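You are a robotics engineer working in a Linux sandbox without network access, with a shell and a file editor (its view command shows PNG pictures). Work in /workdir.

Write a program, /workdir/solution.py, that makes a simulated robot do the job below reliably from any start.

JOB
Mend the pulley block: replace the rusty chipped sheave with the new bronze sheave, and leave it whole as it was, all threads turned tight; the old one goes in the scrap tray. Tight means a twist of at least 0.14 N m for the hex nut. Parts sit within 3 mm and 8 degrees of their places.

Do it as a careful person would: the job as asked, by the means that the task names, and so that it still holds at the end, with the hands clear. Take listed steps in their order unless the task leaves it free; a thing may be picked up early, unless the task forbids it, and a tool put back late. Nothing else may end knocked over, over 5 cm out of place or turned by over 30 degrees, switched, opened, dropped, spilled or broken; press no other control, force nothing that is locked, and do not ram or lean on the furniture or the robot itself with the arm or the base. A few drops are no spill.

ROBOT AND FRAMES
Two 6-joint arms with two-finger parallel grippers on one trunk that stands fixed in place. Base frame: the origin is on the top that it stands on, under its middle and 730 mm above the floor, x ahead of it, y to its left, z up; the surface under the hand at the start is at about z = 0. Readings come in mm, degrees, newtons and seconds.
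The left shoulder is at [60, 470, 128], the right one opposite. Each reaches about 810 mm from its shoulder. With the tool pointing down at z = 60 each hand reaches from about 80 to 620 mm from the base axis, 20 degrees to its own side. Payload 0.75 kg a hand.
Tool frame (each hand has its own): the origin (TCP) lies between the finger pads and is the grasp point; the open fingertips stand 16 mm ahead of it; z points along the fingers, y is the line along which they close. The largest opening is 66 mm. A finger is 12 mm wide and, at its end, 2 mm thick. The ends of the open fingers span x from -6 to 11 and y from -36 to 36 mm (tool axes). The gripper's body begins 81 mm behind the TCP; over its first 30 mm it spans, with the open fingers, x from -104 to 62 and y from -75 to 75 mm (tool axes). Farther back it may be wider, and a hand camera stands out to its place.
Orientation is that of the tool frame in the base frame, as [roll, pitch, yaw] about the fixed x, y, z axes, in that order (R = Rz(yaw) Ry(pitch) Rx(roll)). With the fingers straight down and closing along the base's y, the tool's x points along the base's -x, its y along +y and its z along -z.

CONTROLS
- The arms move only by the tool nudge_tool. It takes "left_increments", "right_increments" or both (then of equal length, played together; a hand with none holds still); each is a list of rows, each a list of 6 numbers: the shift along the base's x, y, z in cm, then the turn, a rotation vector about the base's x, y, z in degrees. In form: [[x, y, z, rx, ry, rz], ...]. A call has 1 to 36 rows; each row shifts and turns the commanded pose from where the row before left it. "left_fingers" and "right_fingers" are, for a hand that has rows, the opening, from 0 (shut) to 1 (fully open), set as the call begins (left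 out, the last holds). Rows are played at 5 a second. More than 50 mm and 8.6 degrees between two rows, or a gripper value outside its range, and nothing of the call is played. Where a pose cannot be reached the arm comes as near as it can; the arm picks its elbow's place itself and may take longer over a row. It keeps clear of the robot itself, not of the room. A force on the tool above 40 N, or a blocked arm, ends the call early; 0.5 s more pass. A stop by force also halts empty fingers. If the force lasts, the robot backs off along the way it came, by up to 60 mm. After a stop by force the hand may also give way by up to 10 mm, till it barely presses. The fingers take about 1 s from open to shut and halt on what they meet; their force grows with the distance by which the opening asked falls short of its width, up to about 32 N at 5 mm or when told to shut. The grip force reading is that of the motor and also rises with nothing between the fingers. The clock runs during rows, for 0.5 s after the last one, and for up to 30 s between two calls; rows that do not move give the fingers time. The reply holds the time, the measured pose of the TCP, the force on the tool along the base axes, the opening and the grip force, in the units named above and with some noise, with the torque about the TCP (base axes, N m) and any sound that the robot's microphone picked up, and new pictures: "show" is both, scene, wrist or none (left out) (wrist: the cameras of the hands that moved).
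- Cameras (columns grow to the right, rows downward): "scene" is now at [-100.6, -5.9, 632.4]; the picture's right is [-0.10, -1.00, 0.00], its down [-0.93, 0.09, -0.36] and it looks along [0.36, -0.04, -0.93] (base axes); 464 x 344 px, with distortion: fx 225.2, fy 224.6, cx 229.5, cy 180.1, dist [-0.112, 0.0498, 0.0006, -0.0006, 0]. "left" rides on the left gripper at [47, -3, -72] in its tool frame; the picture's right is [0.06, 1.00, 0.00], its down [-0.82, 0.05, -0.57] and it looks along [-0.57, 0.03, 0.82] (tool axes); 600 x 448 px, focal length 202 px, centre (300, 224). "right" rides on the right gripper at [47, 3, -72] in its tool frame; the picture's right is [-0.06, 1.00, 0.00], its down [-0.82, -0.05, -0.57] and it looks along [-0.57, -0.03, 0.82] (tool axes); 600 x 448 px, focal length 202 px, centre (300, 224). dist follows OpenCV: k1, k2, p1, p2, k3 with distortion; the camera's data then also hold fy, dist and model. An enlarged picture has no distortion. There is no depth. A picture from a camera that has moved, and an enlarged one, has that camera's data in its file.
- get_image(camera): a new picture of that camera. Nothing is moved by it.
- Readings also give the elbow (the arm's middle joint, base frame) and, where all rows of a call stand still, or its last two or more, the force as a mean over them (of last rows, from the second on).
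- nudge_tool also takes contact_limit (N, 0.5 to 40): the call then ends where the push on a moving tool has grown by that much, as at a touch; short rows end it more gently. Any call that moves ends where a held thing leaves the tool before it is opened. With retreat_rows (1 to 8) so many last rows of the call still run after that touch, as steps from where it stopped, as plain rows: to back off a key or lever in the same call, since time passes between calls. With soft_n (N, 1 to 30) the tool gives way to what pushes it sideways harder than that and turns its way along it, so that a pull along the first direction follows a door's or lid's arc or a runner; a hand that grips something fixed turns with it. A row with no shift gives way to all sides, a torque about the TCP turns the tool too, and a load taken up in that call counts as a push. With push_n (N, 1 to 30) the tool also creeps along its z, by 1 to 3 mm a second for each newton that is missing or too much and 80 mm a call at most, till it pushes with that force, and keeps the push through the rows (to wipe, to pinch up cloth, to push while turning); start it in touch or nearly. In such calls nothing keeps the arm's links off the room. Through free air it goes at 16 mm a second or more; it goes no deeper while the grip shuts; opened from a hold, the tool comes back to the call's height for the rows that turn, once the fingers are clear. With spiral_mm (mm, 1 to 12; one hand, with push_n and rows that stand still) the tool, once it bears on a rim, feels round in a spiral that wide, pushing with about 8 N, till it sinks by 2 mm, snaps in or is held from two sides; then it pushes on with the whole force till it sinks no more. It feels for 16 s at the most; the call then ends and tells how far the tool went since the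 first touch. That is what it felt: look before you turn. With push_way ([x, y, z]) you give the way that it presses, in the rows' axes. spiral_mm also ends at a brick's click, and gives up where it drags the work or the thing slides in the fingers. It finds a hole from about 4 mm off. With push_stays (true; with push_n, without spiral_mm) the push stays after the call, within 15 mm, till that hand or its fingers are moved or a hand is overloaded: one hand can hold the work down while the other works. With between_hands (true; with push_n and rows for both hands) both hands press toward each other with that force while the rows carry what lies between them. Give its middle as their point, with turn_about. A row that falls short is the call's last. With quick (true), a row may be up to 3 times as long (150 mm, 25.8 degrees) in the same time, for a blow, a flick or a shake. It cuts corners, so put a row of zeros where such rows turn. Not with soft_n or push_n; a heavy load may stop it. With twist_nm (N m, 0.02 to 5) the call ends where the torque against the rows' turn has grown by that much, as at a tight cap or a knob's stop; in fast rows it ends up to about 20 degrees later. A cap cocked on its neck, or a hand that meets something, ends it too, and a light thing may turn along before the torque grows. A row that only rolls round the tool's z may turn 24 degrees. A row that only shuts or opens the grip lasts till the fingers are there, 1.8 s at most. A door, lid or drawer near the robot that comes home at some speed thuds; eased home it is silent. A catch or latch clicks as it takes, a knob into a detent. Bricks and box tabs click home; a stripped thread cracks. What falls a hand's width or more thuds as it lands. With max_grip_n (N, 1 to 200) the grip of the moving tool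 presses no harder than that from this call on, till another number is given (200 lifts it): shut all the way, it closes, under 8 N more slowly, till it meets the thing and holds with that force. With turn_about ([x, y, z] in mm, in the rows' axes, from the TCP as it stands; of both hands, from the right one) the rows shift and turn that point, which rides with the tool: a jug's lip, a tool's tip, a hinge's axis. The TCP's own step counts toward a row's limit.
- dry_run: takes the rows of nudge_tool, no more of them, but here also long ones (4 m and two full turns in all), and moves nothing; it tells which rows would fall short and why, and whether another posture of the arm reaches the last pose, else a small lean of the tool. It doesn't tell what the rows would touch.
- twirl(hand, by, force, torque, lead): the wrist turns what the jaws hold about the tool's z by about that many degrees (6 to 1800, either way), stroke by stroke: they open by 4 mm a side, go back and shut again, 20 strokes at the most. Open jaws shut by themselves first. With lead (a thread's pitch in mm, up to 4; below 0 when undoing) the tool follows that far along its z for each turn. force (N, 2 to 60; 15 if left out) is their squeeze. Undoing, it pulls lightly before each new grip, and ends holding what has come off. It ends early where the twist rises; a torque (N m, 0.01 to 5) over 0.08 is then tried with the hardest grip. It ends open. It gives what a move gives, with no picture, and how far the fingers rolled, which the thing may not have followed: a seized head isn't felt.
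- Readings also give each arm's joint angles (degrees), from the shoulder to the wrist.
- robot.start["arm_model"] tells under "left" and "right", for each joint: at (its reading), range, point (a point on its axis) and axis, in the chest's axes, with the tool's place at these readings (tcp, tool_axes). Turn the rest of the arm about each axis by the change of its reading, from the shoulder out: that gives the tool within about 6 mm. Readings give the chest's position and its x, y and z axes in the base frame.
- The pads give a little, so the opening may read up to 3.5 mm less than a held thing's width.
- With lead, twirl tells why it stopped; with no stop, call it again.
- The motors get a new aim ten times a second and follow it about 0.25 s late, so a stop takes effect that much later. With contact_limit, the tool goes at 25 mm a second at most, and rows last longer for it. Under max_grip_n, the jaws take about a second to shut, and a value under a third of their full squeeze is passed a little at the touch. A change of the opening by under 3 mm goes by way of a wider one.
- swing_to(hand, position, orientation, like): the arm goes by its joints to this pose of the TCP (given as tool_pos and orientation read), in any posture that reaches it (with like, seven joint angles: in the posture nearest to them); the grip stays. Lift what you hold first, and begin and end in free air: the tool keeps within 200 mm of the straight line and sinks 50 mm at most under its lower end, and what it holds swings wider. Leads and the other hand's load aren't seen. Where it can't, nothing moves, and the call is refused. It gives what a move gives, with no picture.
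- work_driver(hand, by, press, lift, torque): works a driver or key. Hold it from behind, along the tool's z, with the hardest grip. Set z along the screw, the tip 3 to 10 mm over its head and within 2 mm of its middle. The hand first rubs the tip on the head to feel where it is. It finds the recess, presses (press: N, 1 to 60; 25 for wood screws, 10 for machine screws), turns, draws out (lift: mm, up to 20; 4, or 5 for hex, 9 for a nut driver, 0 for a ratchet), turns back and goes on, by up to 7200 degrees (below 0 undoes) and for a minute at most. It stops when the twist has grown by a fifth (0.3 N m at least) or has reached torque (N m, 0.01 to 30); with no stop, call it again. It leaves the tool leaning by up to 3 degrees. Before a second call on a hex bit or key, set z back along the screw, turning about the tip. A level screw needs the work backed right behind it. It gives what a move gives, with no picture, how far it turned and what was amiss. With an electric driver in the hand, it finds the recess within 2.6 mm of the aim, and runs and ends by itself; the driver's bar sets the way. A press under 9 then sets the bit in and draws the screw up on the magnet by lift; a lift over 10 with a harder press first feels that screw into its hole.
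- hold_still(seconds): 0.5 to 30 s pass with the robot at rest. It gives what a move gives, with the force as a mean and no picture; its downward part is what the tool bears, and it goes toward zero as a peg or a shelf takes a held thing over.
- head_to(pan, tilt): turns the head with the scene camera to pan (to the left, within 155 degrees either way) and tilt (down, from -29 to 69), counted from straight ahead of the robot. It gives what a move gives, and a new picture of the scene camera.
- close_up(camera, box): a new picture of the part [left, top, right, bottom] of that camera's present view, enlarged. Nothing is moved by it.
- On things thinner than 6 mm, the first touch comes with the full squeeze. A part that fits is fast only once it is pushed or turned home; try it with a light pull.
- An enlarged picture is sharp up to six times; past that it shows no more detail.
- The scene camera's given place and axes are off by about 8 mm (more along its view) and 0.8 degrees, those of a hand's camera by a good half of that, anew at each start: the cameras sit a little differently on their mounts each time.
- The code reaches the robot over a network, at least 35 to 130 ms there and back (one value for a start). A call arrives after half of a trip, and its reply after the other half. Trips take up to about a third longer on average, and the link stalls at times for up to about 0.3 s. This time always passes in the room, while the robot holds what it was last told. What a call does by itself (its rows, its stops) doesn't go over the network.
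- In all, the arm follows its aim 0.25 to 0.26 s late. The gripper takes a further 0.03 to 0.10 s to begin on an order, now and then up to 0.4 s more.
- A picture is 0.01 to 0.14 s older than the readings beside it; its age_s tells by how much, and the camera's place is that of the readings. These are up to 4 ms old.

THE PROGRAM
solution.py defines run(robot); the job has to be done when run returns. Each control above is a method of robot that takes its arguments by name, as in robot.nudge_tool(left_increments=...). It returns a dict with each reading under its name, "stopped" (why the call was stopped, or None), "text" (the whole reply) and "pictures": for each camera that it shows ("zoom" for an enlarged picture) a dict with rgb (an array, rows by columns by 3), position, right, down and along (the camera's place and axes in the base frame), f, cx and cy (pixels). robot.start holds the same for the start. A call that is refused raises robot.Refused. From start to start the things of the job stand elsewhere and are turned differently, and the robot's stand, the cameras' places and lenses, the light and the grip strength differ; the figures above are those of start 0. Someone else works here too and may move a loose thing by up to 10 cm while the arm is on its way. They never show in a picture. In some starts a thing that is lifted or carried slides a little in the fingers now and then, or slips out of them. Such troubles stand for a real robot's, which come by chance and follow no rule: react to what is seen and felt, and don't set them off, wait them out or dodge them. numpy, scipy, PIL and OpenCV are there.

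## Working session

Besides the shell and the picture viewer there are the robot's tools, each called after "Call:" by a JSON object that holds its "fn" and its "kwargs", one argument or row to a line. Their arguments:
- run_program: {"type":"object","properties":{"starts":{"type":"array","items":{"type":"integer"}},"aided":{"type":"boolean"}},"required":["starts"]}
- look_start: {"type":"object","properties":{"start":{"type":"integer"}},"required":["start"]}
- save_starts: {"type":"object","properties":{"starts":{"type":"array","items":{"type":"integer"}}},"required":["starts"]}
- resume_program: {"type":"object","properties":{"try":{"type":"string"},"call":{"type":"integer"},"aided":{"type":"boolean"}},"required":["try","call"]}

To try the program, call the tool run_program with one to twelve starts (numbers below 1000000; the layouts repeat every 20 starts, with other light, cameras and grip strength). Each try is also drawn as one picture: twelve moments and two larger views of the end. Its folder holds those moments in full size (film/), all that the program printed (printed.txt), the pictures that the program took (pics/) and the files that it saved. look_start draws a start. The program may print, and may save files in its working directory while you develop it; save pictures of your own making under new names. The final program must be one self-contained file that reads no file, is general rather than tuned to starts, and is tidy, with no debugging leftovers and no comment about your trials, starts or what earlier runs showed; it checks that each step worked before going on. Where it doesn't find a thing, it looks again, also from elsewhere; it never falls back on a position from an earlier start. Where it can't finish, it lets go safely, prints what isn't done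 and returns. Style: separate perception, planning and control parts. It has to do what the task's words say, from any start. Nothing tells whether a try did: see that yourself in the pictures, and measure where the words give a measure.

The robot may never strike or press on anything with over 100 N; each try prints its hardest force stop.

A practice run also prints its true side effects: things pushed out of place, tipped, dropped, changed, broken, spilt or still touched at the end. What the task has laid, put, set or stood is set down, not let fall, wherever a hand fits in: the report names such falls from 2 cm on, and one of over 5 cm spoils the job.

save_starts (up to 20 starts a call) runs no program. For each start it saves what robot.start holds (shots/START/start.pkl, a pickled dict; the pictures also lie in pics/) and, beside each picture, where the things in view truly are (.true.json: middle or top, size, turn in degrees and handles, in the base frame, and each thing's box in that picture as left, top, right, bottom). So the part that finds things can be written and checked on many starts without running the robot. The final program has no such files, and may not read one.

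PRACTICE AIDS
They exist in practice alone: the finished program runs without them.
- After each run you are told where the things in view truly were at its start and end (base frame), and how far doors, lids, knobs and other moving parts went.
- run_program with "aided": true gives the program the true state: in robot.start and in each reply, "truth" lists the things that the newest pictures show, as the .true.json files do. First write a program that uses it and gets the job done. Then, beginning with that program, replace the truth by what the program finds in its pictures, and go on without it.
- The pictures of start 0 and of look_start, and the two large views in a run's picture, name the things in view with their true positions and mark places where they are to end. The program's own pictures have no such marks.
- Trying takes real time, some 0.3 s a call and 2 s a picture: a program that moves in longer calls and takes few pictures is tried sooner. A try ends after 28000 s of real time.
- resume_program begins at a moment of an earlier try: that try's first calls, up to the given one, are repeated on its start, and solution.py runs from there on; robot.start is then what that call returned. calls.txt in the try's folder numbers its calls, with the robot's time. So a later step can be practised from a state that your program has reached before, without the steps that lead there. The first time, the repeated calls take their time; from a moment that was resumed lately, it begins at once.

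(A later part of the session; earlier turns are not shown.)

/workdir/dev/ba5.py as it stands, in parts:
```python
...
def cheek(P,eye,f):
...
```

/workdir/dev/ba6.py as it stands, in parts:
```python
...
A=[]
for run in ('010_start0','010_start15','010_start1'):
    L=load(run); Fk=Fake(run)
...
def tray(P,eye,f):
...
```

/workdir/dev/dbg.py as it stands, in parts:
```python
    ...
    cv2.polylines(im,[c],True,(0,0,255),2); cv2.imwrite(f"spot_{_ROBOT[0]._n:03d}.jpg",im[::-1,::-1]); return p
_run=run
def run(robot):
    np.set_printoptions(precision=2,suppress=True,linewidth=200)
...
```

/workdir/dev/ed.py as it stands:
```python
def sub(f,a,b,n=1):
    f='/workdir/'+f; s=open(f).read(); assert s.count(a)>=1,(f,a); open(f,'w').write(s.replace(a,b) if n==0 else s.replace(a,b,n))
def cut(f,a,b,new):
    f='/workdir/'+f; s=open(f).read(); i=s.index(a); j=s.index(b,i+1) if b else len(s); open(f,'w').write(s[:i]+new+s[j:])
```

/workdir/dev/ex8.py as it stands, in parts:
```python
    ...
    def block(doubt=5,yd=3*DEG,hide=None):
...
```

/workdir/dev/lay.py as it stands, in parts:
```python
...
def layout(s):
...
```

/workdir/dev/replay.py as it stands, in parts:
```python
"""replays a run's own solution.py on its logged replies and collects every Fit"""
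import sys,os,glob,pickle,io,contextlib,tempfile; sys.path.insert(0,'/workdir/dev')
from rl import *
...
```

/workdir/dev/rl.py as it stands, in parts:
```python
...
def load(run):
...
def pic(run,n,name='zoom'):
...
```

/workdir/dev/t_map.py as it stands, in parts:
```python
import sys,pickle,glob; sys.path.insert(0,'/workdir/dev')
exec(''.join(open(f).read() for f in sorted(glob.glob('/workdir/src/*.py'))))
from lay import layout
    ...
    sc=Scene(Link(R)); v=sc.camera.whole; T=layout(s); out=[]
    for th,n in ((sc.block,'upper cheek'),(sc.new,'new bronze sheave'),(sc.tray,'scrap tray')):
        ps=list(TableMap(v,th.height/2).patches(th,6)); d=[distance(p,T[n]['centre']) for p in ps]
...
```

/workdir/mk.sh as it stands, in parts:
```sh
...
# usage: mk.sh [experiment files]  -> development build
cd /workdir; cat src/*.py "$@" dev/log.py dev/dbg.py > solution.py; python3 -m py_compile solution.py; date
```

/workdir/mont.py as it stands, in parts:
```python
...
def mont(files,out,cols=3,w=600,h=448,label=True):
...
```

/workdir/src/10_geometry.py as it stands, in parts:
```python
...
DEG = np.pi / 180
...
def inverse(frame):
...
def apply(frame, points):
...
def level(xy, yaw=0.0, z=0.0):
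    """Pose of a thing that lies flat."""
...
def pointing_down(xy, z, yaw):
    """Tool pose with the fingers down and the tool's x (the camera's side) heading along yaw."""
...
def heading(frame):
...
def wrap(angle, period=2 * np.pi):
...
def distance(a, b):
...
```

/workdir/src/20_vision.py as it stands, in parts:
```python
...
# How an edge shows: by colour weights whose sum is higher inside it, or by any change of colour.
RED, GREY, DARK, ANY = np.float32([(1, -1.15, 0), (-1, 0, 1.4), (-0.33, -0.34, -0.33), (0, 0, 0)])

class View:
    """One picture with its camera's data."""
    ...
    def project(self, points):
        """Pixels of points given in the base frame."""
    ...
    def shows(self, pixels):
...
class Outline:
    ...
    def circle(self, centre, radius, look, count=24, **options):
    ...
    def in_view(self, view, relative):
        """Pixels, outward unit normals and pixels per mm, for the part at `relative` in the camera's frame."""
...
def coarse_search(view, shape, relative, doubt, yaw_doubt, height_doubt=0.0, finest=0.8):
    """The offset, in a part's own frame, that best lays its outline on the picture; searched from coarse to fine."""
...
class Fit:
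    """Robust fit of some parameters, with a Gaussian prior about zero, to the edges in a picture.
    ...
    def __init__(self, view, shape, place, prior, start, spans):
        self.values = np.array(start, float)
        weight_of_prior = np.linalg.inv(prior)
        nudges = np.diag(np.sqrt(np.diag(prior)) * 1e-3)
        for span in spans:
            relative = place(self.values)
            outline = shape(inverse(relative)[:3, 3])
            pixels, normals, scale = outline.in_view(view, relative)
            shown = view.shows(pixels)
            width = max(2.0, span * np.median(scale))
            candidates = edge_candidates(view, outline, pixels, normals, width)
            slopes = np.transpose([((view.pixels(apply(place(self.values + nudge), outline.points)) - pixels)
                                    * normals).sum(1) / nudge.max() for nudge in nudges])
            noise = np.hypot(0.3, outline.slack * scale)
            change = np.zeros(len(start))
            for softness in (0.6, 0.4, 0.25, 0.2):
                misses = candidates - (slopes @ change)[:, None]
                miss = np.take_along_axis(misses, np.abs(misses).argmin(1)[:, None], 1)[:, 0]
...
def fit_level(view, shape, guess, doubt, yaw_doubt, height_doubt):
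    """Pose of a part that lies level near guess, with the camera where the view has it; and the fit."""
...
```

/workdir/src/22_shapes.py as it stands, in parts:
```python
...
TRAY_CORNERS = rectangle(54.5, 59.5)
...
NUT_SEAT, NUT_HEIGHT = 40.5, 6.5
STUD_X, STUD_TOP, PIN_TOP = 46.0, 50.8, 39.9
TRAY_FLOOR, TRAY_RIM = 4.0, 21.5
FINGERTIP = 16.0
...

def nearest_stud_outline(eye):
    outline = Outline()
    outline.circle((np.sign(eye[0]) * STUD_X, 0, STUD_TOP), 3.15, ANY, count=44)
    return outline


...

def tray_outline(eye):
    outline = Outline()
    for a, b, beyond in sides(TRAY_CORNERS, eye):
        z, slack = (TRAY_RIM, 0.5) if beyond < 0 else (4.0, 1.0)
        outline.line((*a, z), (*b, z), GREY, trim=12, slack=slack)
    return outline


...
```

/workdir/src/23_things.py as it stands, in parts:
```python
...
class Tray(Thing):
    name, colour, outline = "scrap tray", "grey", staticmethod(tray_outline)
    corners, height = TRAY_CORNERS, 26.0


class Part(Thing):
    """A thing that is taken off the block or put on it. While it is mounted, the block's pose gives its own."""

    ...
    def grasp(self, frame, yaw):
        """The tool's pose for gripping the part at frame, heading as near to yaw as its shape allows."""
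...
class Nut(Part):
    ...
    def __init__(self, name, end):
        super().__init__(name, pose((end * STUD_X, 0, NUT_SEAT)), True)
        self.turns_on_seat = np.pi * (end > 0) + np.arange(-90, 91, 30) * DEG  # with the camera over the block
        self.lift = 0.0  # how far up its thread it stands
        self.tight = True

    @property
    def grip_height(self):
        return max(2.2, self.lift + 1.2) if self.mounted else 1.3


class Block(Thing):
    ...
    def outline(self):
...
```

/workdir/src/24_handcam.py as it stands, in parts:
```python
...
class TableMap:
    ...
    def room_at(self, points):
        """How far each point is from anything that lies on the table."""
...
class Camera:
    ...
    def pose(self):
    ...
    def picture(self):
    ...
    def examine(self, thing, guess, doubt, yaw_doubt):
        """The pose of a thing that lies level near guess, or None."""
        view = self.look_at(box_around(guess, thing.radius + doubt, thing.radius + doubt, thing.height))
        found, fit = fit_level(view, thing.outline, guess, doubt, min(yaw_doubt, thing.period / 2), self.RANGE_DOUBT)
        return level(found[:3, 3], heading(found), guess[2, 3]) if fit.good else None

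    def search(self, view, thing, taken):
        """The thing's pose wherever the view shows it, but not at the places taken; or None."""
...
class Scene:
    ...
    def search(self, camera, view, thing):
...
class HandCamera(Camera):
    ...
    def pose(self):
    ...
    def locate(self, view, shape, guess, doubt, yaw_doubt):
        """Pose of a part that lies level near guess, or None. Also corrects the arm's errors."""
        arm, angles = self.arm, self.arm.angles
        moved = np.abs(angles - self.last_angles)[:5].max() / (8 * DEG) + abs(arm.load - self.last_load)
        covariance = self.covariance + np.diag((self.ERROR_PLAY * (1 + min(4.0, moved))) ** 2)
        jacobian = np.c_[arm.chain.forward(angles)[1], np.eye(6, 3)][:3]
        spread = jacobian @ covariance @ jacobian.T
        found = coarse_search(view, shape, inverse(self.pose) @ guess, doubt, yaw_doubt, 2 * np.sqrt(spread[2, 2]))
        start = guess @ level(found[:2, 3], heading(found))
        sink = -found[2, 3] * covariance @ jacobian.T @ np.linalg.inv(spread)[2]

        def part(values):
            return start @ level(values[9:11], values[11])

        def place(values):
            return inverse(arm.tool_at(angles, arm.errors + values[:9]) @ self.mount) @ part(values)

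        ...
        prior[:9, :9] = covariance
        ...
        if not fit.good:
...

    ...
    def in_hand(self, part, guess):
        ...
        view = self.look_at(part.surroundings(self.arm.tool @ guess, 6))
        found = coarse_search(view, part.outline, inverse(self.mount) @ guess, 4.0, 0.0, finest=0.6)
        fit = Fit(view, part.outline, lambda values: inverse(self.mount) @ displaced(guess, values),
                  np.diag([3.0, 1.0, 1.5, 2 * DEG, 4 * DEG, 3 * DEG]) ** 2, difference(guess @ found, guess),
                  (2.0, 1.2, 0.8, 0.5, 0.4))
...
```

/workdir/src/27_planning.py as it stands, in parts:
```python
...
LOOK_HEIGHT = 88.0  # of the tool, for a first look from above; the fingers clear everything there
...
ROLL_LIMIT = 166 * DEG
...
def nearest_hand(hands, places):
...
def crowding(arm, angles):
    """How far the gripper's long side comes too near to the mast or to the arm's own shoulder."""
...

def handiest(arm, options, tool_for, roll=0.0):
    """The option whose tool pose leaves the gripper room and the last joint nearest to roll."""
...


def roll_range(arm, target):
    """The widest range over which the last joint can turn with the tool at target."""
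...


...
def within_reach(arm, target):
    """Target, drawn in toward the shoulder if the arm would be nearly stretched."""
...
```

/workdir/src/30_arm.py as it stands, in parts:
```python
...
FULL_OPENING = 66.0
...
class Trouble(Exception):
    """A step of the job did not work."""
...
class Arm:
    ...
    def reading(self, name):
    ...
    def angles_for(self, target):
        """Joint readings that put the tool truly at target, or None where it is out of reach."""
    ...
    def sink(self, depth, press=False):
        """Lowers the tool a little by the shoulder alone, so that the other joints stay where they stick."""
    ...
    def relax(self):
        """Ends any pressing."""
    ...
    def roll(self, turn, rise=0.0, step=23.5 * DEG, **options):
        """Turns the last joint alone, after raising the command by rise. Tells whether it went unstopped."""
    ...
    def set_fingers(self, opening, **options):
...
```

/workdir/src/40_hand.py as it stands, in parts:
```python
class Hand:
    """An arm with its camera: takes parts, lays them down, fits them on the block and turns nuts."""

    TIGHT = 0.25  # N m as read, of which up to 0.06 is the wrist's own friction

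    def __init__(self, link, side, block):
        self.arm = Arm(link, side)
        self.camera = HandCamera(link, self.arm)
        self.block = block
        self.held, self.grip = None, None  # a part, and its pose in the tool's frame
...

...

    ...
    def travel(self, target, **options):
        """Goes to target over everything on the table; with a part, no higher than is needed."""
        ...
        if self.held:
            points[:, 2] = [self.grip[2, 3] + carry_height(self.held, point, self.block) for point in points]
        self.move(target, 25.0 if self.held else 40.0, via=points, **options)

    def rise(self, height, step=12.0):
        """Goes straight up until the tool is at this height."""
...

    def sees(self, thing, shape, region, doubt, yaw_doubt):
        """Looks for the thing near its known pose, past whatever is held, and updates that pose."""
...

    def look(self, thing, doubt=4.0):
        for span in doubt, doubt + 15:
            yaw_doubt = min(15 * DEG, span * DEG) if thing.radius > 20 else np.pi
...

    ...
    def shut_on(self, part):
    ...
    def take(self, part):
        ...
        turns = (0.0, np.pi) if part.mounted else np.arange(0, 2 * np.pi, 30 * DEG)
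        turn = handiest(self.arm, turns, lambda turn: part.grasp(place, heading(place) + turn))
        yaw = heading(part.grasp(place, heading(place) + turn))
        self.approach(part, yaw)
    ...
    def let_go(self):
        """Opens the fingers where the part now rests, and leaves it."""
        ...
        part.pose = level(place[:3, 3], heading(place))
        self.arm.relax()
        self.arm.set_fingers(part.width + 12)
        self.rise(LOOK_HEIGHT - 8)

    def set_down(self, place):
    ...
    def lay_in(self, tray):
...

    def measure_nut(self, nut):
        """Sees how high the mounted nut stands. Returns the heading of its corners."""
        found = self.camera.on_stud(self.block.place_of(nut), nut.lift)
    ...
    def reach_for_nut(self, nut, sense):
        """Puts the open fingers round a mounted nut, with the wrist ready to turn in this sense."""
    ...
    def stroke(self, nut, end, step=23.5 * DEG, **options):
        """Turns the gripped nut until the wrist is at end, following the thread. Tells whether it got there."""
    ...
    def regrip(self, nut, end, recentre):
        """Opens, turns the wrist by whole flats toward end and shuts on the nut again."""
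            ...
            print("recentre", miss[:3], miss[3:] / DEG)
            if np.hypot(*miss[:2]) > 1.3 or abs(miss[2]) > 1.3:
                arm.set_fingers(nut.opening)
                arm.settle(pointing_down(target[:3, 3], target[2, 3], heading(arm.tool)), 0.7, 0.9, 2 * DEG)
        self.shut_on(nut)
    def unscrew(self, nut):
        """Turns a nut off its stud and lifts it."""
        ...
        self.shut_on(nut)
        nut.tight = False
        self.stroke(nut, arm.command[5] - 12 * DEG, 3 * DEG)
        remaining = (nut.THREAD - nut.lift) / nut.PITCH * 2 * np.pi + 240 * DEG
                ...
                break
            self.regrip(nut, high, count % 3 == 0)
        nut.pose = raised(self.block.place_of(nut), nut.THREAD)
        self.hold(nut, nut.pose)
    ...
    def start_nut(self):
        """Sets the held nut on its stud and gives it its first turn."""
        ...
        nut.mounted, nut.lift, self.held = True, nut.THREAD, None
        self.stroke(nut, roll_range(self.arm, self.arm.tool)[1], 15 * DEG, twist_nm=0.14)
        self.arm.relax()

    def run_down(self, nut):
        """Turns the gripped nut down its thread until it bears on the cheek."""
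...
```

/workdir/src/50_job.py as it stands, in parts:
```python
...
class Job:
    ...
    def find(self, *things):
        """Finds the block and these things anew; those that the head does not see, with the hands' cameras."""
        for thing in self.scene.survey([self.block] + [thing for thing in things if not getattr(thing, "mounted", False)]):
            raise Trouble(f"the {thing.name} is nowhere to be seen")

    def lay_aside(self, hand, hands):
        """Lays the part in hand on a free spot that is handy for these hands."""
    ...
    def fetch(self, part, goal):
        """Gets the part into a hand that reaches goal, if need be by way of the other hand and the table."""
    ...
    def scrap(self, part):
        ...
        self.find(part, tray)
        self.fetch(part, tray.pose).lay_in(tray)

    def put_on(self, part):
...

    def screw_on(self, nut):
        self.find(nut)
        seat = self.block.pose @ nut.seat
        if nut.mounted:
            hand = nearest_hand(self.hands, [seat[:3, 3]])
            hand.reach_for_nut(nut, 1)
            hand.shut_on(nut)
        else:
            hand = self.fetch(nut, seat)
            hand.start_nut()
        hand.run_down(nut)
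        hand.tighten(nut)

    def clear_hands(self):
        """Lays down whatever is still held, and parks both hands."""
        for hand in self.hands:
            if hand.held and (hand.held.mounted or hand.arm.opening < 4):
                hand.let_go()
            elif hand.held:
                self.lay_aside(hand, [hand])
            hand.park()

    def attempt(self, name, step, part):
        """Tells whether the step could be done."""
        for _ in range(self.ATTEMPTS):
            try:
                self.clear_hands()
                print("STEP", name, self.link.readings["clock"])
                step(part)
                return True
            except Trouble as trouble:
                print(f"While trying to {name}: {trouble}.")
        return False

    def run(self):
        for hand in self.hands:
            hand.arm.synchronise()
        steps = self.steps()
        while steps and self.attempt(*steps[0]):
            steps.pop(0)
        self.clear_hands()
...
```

View /workdir/v/m.png

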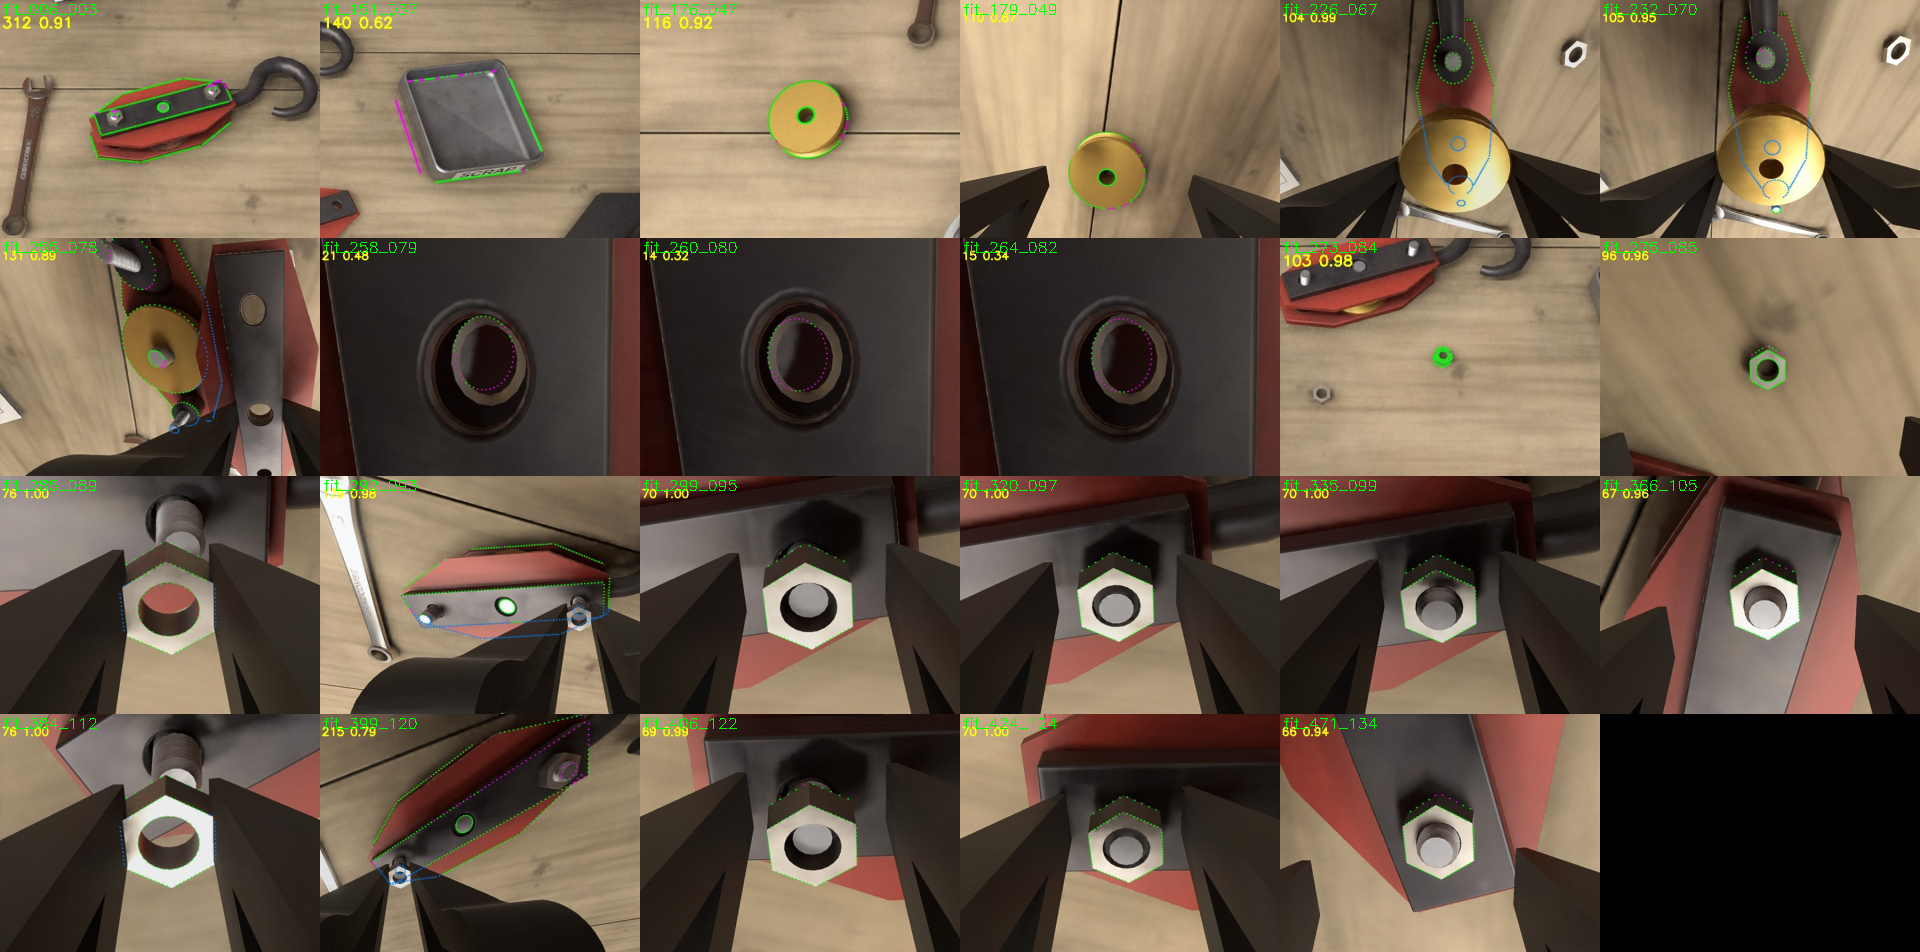

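```bash
cd /workdir; cat > dev/lib.py <<'E'
import sys,glob,pickle; sys.path.insert(0,'/workdir/dev'); sys.path.insert(0,'/workdir')
exec(''.join(open(f).read() for f in sorted(glob.glob('/workdir/src/*.py'))))
from mont import mont
from rl import load,pic
def draw(view,fit,txt=''):
    im=view.rgb[:,:,::-1].astype(np.uint8).copy()
    px=fit.outline.in_view(view,fit.relative)[0]; sh=view.shows(px)
    for q,m,s in zip(px,fit.met,sh):
        if abs(q).max()<5000: cv2.circle(im,(int(q[0]*16),int(q[1]*16)),18,(0,255,0) if m else (255,0,255) if s else (255,128,0),-1,cv2.LINE_AA,4)
    cv2.putText(im,f"{fit.matches} {fit.share:.2f} {txt}",(3,30),0,0.7,(0,255,255),2); return im
def view_of(f):
    v=View(f['pic']); v.hidden=f['hidden']; return v
np.set_printoptions(precision=2,suppress=True,linewidth=200)
E
python3 dev/replay.py /tmp/f11.pkl 011_start9
PYTHONPATH=$PYTHONPATH:dev python3 - <<'E'
from ed import *
sub('src/20_vision.py','(-1, 0, 1.4)','(-1, 0, 1)')
sub('src/20_vision.py','width = max(2.0, span * np.median(scale))','width = max(2.0, (span + 2 * outline.slack.min()) * np.median(scale))')
sub('src/22_shapes.py','''    outline.circle((np.sign(eye[0]) * STUD_X, 0, STUD_TOP), 3.15, ANY, count=44)
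''','''    for radius, z in (2.85, STUD_TOP), (3.85, STUD_TOP - 1):
        outline.circle((np.sign(eye[0]) * STUD_X, 0, z), radius, ANY, count=32, slack=0.08)
''')
sub('src/22_shapes.py','(TRAY_RIM, 0.5) if','(TRAY_RIM, 0.8) if')
sub('src/24_handcam.py','''yaw_doubt, 2 * np.sqrt(spread[2, 2]))''','''yaw_doubt, 2 * np.sqrt(spread[2, 2]),
                              finest=min(0.8, doubt / 7))''')
from lib import *
F=pickle.load(open('/tmp/f11.pkl','rb')); ims=[]
for f in F:
    v=view_of(f)
    if f['shape']=='tray_outline':
        g=v.camera@f['rel']; g=level(g[:3,3],heading(g))@level((8,-7),0.1)
        p,fit=fit_level(v,tray_outline,g,25,0.3,2); ims.append(draw(v,fit,str(p[:3,3].round(1))))
    if f['shape']=='nearest_stud_outline':
        rel=f['rel']@level((1,-1)); o=coarse_search(v,nearest_stud_outline,rel,2,0,finest=2/7)
        fit=Fit(v,nearest_stud_outline,lambda x:rel@level(x[:2],0,x[2]),np.diag([9,9,100.]),o[:3,3],(1.5,1,.6,.6)); ims.append(draw(v,fit,str(fit.values)))
for run in ('010_start0','010_start1','010_start15'):
    from lay import layout
    t=layout(int(run[9:]))['scrap tray']; g=level(t['centre'],t['yaw']*DEG)
    for p in sorted(glob.glob(f'runs/{run}/pics/*zoom.png')):
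        v=View(pic(run,int(p.split('/')[-1][:3]))); q=v.project(g[:3,3])
        if abs(q-v.size/2).max()<90 and v.camera[2,3]>500:
            P,fit=fit_level(v,tray_outline,g,25,0.3,2); ims.append(draw(v,fit,str(P[:3,3].round(1))))
mont(ims,'v/m.png',4,450,336)
E
```

```text
011_start9 134
```

View /workdir/v/m.png

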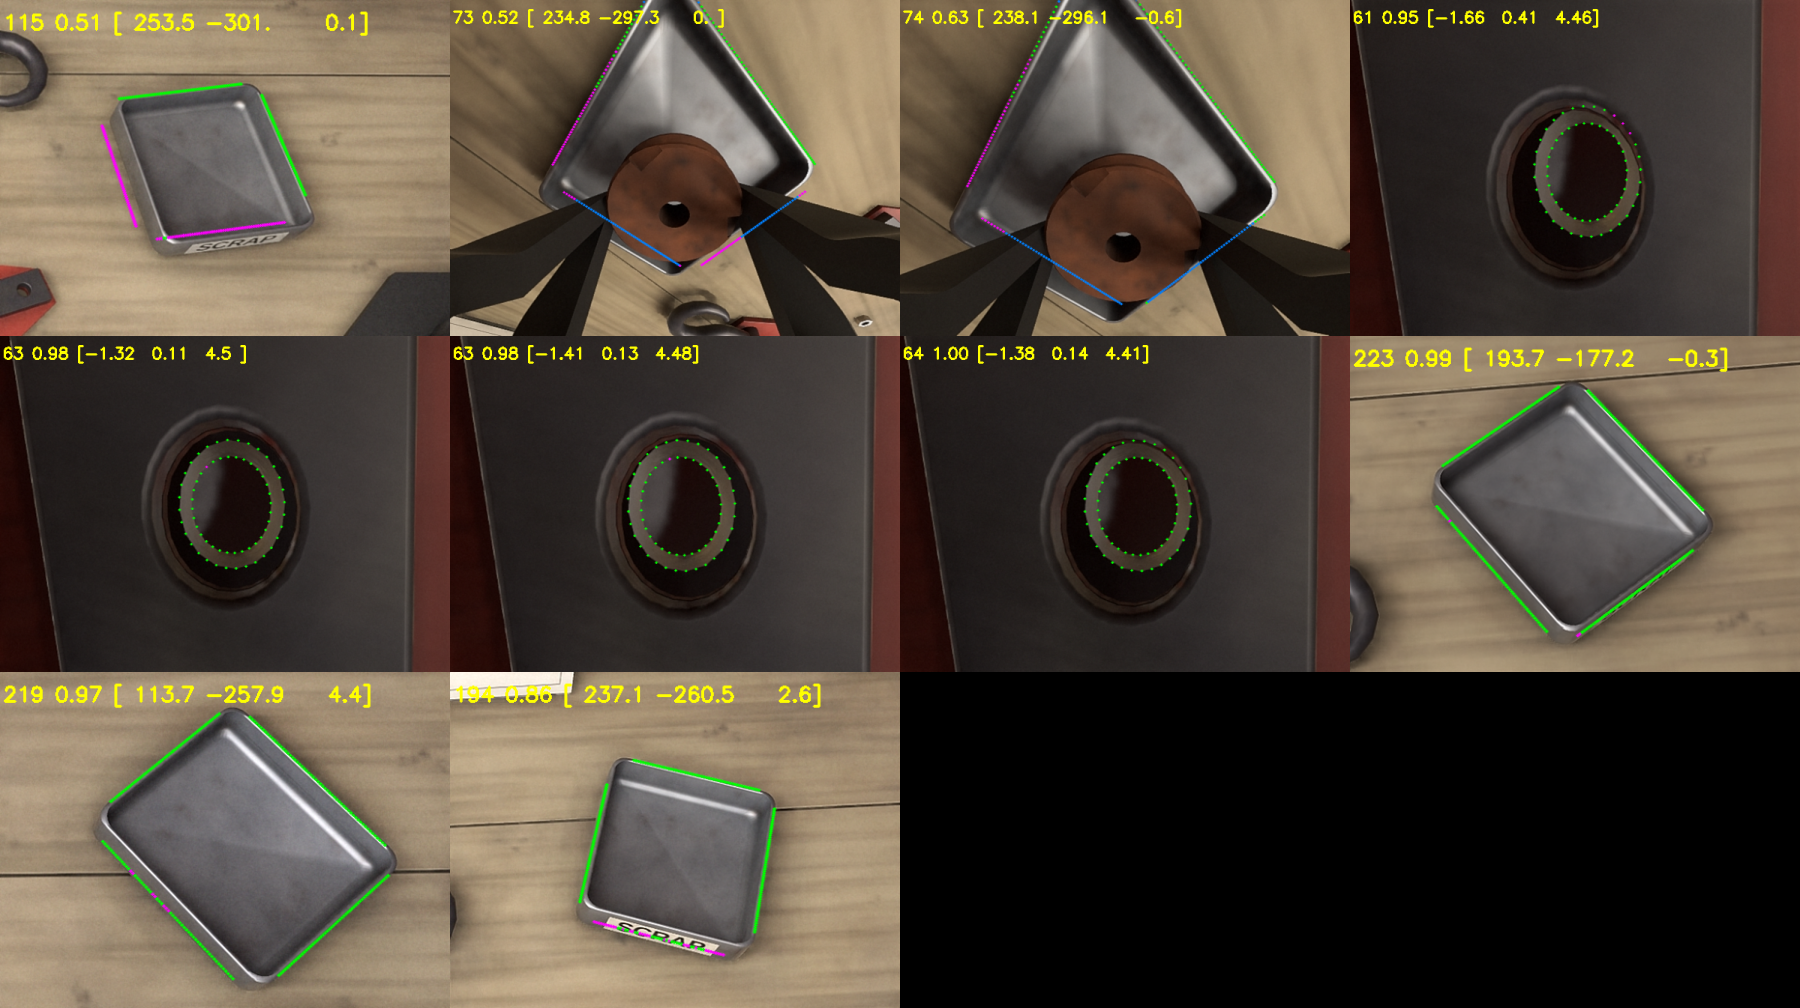

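```bash
cd /workdir; PYTHONPATH=$PYTHONPATH:dev python3 - <<'E'
from ed import *
sub('src/22_shapes.py','(2.85, STUD_TOP), (3.85, STUD_TOP - 1)','(3.0, STUD_TOP), (4.0, STUD_TOP - 1)')
f='src/24_handcam.py'
sub(f,'''        return level(found[:3, 3], heading(found), guess[2, 3]) if fit.good else None
''','''        if thing.period == np.pi:  # a nearly square thing is easily mistaken by a quarter turn
            turned = fit_level(view, thing.outline, found @ level((0, 0), np.pi / 2), 8.0, 0.0, self.RANGE_DOUBT)
            found, fit = max((found, fit), turned, key=lambda result: result[1].matches)
        return level(found[:3, 3], heading(found), guess[2, 3]) if fit.good else None
''')
sub(f,'inverse(self.mount) @ guess, 4.0, 0.0, finest=0.6)','inverse(self.mount) @ guess, 4.0, 0.0, 4.0, finest=0.6)')
sub(f,'np.diag([3.0, 1.0, 1.5, 2 * DEG','np.diag([3.0, 1.0, 3.0, 2 * DEG')
sub('src/23_things.py','''    corners, height = TRAY_CORNERS, 26.0
''','''    corners, height = TRAY_CORNERS, 26.0

    def holds(self, part):
        return not part.mounted and (np.abs(apply(inverse(self.pose), part.pose[:3, 3])[:2]) < 32).all()
''')
sub('src/23_things.py','''        return max(2.2, self.lift + 1.2)''','''        return max(2.9, self.lift + 1.0)''')
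sub('src/23_things.py','''        self.tight = True
''','')
f='src/27_planning.py'
cut(f,'def handiest','def roll_range','''def handiest(arm, options, tool_for, roll=0.0, hindrance=lambda tool: 0.0):
    """The option whose tool pose leaves the gripper room and the last joint nearest to roll."""
    def cost(option):
        tool = tool_for(option)
        angles = arm.angles_for(tool)
        if angles is None:
            return np.inf
        at_limit = abs(angles[5]) > ROLL_LIMIT - 10 * DEG
        return abs(angles[5] - roll) + crowding(arm, angles) + 10 * at_limit + hindrance(tool)
    return min(options, key=cost)


def finger_hindrance(table, part, tool):
    """How much other things on the table are in the way of fingers that go round the part."""
    beside = apply(tool, [(0, side * (part.width / 2 + 35), 0) for side in (-1, 1)])
    return np.clip(15 - table.room_at(beside), 0, 15).sum() / 4


''')
f='src/40_hand.py'
sub(f,'''    TIGHT = 0.25  # N m as read, of which up to 0.06 is the wrist's own friction

    def __init__(self, link, side, block):''','''    # N m as read, of which some 0.04 is the wrist's own friction: what is aimed at, and the least that will do
    AMPLE_TWIST, LEAST_TWIST = 0.25, 0.2

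    def __init__(self, link, side, scene):''')
sub(f,'self.block = block','self.scene, self.block = scene, scene.block')
sub(f,'''for point in points]
''','''for point in points]
            self.rise(points[0, 2] - 5, 5.0)
''')
sub(f,'''    def sees(self''','''    def search(self, thing):
        """Looks for the thing from a few places above the table. Tells whether it was found."""
        places = [(x, np.sign(self.rest[1]) * 130) for x in (170, 330)]
        if thing.pose is not None and distance(thing.pose[:3, 3], self.arm.chain.shoulder) < 600:
            places.insert(0, np.clip(thing.pose[:2, 3], (170, -250), (330, 250)))
        found = False
        while places and not found:
            self.travel(within_reach(self.arm, pointing_down(places.pop(0), 170.0, 0.0)), opening=FULL_OPENING)
            found = self.scene.search(self.camera, self.camera.picture(), thing)
        self.park()
        return found

    def sees(self''')
sub(f,'''        turn = handiest(self.arm, turns, lambda turn: part.grasp(place, heading(place) + turn))
''','''        turn = handiest(self.arm, turns, lambda turn: part.grasp(place, heading(place) + turn),
                        hindrance=lambda tool: finger_hindrance(self.scene.table, part, tool))
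''')
sub(f,'''        self.arm.relax()
        self.arm.set_fingers(part.width + 12)
        self.rise(LOOK_HEIGHT - 8)
''','''        self.withdraw()

    def withdraw(self):
        """Ends any pressing, opens the fingers a little and takes them straight up."""
        self.arm.relax()
        self.arm.set_fingers(max(self.arm.opening + 12, 30))
        self.rise(LOOK_HEIGHT - 8)
''')
sub(f,'''        nut.tight = False
        self.stroke(nut, arm.command[5] - 12 * DEG, 3 * DEG)''','''        self.stroke(nut, arm.command[5] - 12 * DEG, 3 * DEG)''')
sub(f,'''            self.regrip(nut, high, count % 3 == 0)
''','''            self.regrip(nut, high, count % 3 == 0 or remaining < high - low)
''')
sub(f,'''    def measure_nut(self, nut):
        """Sees how high the mounted nut stands. Returns the heading of its corners."""''','''    def measure_nut(self, nut):
        """Sees how high the mounted nut stands, and how it is turned."""''')
sub(f,'if np.hypot(*miss[:2]) > 1.3 or abs(miss[2]) > 1.3:','if np.hypot(*miss[:2]) > 1.3 or abs(miss[2]) > (1.5 if nut.lift > 1.5 else 0.8):')
sub(f,'heading(arm.tool)), 0.7, 0.9, 2 * DEG)','heading(arm.tool)), 0.8, 0.7, 2 * DEG)')
sub(f,'15 * DEG, twist_nm=0.14)','15 * DEG, twist_nm=0.12)')
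cut(f,'    def run_down(self',None,'''    def run_down(self, nut, end):
        """One stroke down the thread: fast while the nut is well above the cheek. Tells whether it ran freely."""
        free_run = (nut.lift - 1.2) / nut.PITCH * 2 * np.pi
        if free_run > 20 * DEG:
            return self.stroke(nut, min(end, self.arm.command[5] + free_run), twist_nm=0.12)
        return self.stroke(nut, end, 4.5 * DEG, twist_nm=0.075)

    def tighten(self):
        """Turns the seated nut on in small steps, bearing down so that the block stays put. Returns the twist reached.

        Fingertips that rub on the cheek would add to the reading, so it counts only while they are clear of it.
        """
        arm, width, twists = self.arm, self.arm.opening, [0.0, 0.0]
        arm.sink(9 * (distance(arm.tool[:3, 3], arm.chain.shoulder) / 430) ** 2, press=True)
        while len(twists) < 8 and np.mean(twists[-2:]) < self.AMPLE_TWIST and arm.opening < width + 0.7:
            turned = arm.roll((2.0 if twists[-1] > self.AMPLE_TWIST else 4.0) * DEG)
            print("tighten", round(arm.command[5] / DEG, 1), round(arm.angles[5] / DEG, 1), round(arm.twist, 3), arm.opening, arm.reading("wrist_force"), arm.tool[2, 3].round(1))
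            if not turned or arm.tool[2, 3] < NUT_SEAT + FINGERTIP + 1.2:
                break
            twists.append(arm.twist)
        arm.relax()
        return np.mean(twists[-2:])

    def screw_down(self, nut):
        """Runs the gripped nut down its thread, tightens it and leaves it."""
        arm = self.arm
        low, high = roll_range(arm, arm.tool)
        seated, jams, enough = False, 0, self.AMPLE_TWIST
        for count in range(30):
            spent = arm.command[5] > high - 30 * DEG
            if spent or seated:
                self.regrip(nut, low if spent else arm.command[5], count % 3 == 0 or nut.lift < 3)
            if not seated:
                stopped = not self.run_down(nut, high)
                seated = stopped and nut.lift < 1.5
                jams = jams + 1 if stopped and not seated else 0
                if jams == 3:
                    break
                continue
            twist = self.tighten()
            if twist >= enough:
                self.withdraw()
                self.look(self.block, 10.0)
                self.measure_nut(nut)
                if nut.lift < 2:
                    return
                break
            seated = twist > 0.12
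            enough = max(self.LEAST_TWIST, enough - 0.02 * seated)
        raise Trouble(f"the {nut.name} does not come down tight")
''')
f='src/50_job.py'
sub(f,'''            raise Trouble(f"the {thing.name} is nowhere to be seen")''','''            if not any(hand.search(thing) for hand in self.hands):
                raise Trouble(f"the {thing.name} is nowhere to be seen")''')
sub(f,'''        self.fetch(part, tray.pose).lay_in(tray)
''','''        if not tray.holds(part):
            self.fetch(part, tray.pose).lay_in(tray)
            self.park()
            self.find(part, tray)
        if not tray.holds(part):
            raise Trouble(f"the {part.name} is not in the {tray.name}")
''')
cut(f,'    def screw_on','    def run(self)','''    def screw_on(self, nut):
        self.find(nut)
        seat = self.block.pose @ nut.seat
        hand = nearest_hand(self.hands, [seat[:3, 3]])
        if not nut.mounted:
            hand = self.fetch(nut, seat)
            hand.start_nut()
        elif nut.lift > 4:  # its thread has not taken well
            hand.unscrew(nut)
            hand.start_nut()
        else:
            hand.reach_for_nut(nut, 1)
            hand.shut_on(nut)
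        hand.screw_down(nut)

    def park(self):
        for hand in self.hands:
            hand.park()

    def clear_hands(self):
        """Lays down whatever is still held, and takes both hands away."""
        for hand in self.hands:
            if hand.held and (hand.held.mounted or hand.arm.opening < 4):
                hand.let_go()
            elif hand.held:
                self.lay_aside(hand, [hand])
            elif hand.arm.tool[2, 3] < LOOK_HEIGHT - 12 or hand.arm.opening < 20:
                hand.withdraw()
        self.park()

    def attempt(self, name, step, part):
        """Tells whether the step could be done."""
        for _ in range(self.ATTEMPTS):
            try:
                self.clear_hands()
                print("STEP", name, self.link.readings["clock"])
                step(part)
                return True
            except Trouble as trouble:
                print(f"While trying to {name}: {trouble}.")
        return False

''')
sub('src/40_hand.py','for span in doubt, doubt + 15:','for span in doubt, doubt + 25:')
# dev: log the truth of nuts
sub('dev/dbg.py',"_run=run\n",'''_mn=Hand.measure_nut
def _dbg_mn(self,nut):
    _mn(self,nut); print(f"   [{_ROBOT[0]._n}] nut turn {wrap(heading(nut.seat),60*DEG)/DEG:.1f}")
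Hand.measure_nut=_dbg_mn
_run=run
''')
E
./mk.sh
```

```text
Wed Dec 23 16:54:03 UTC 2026
```

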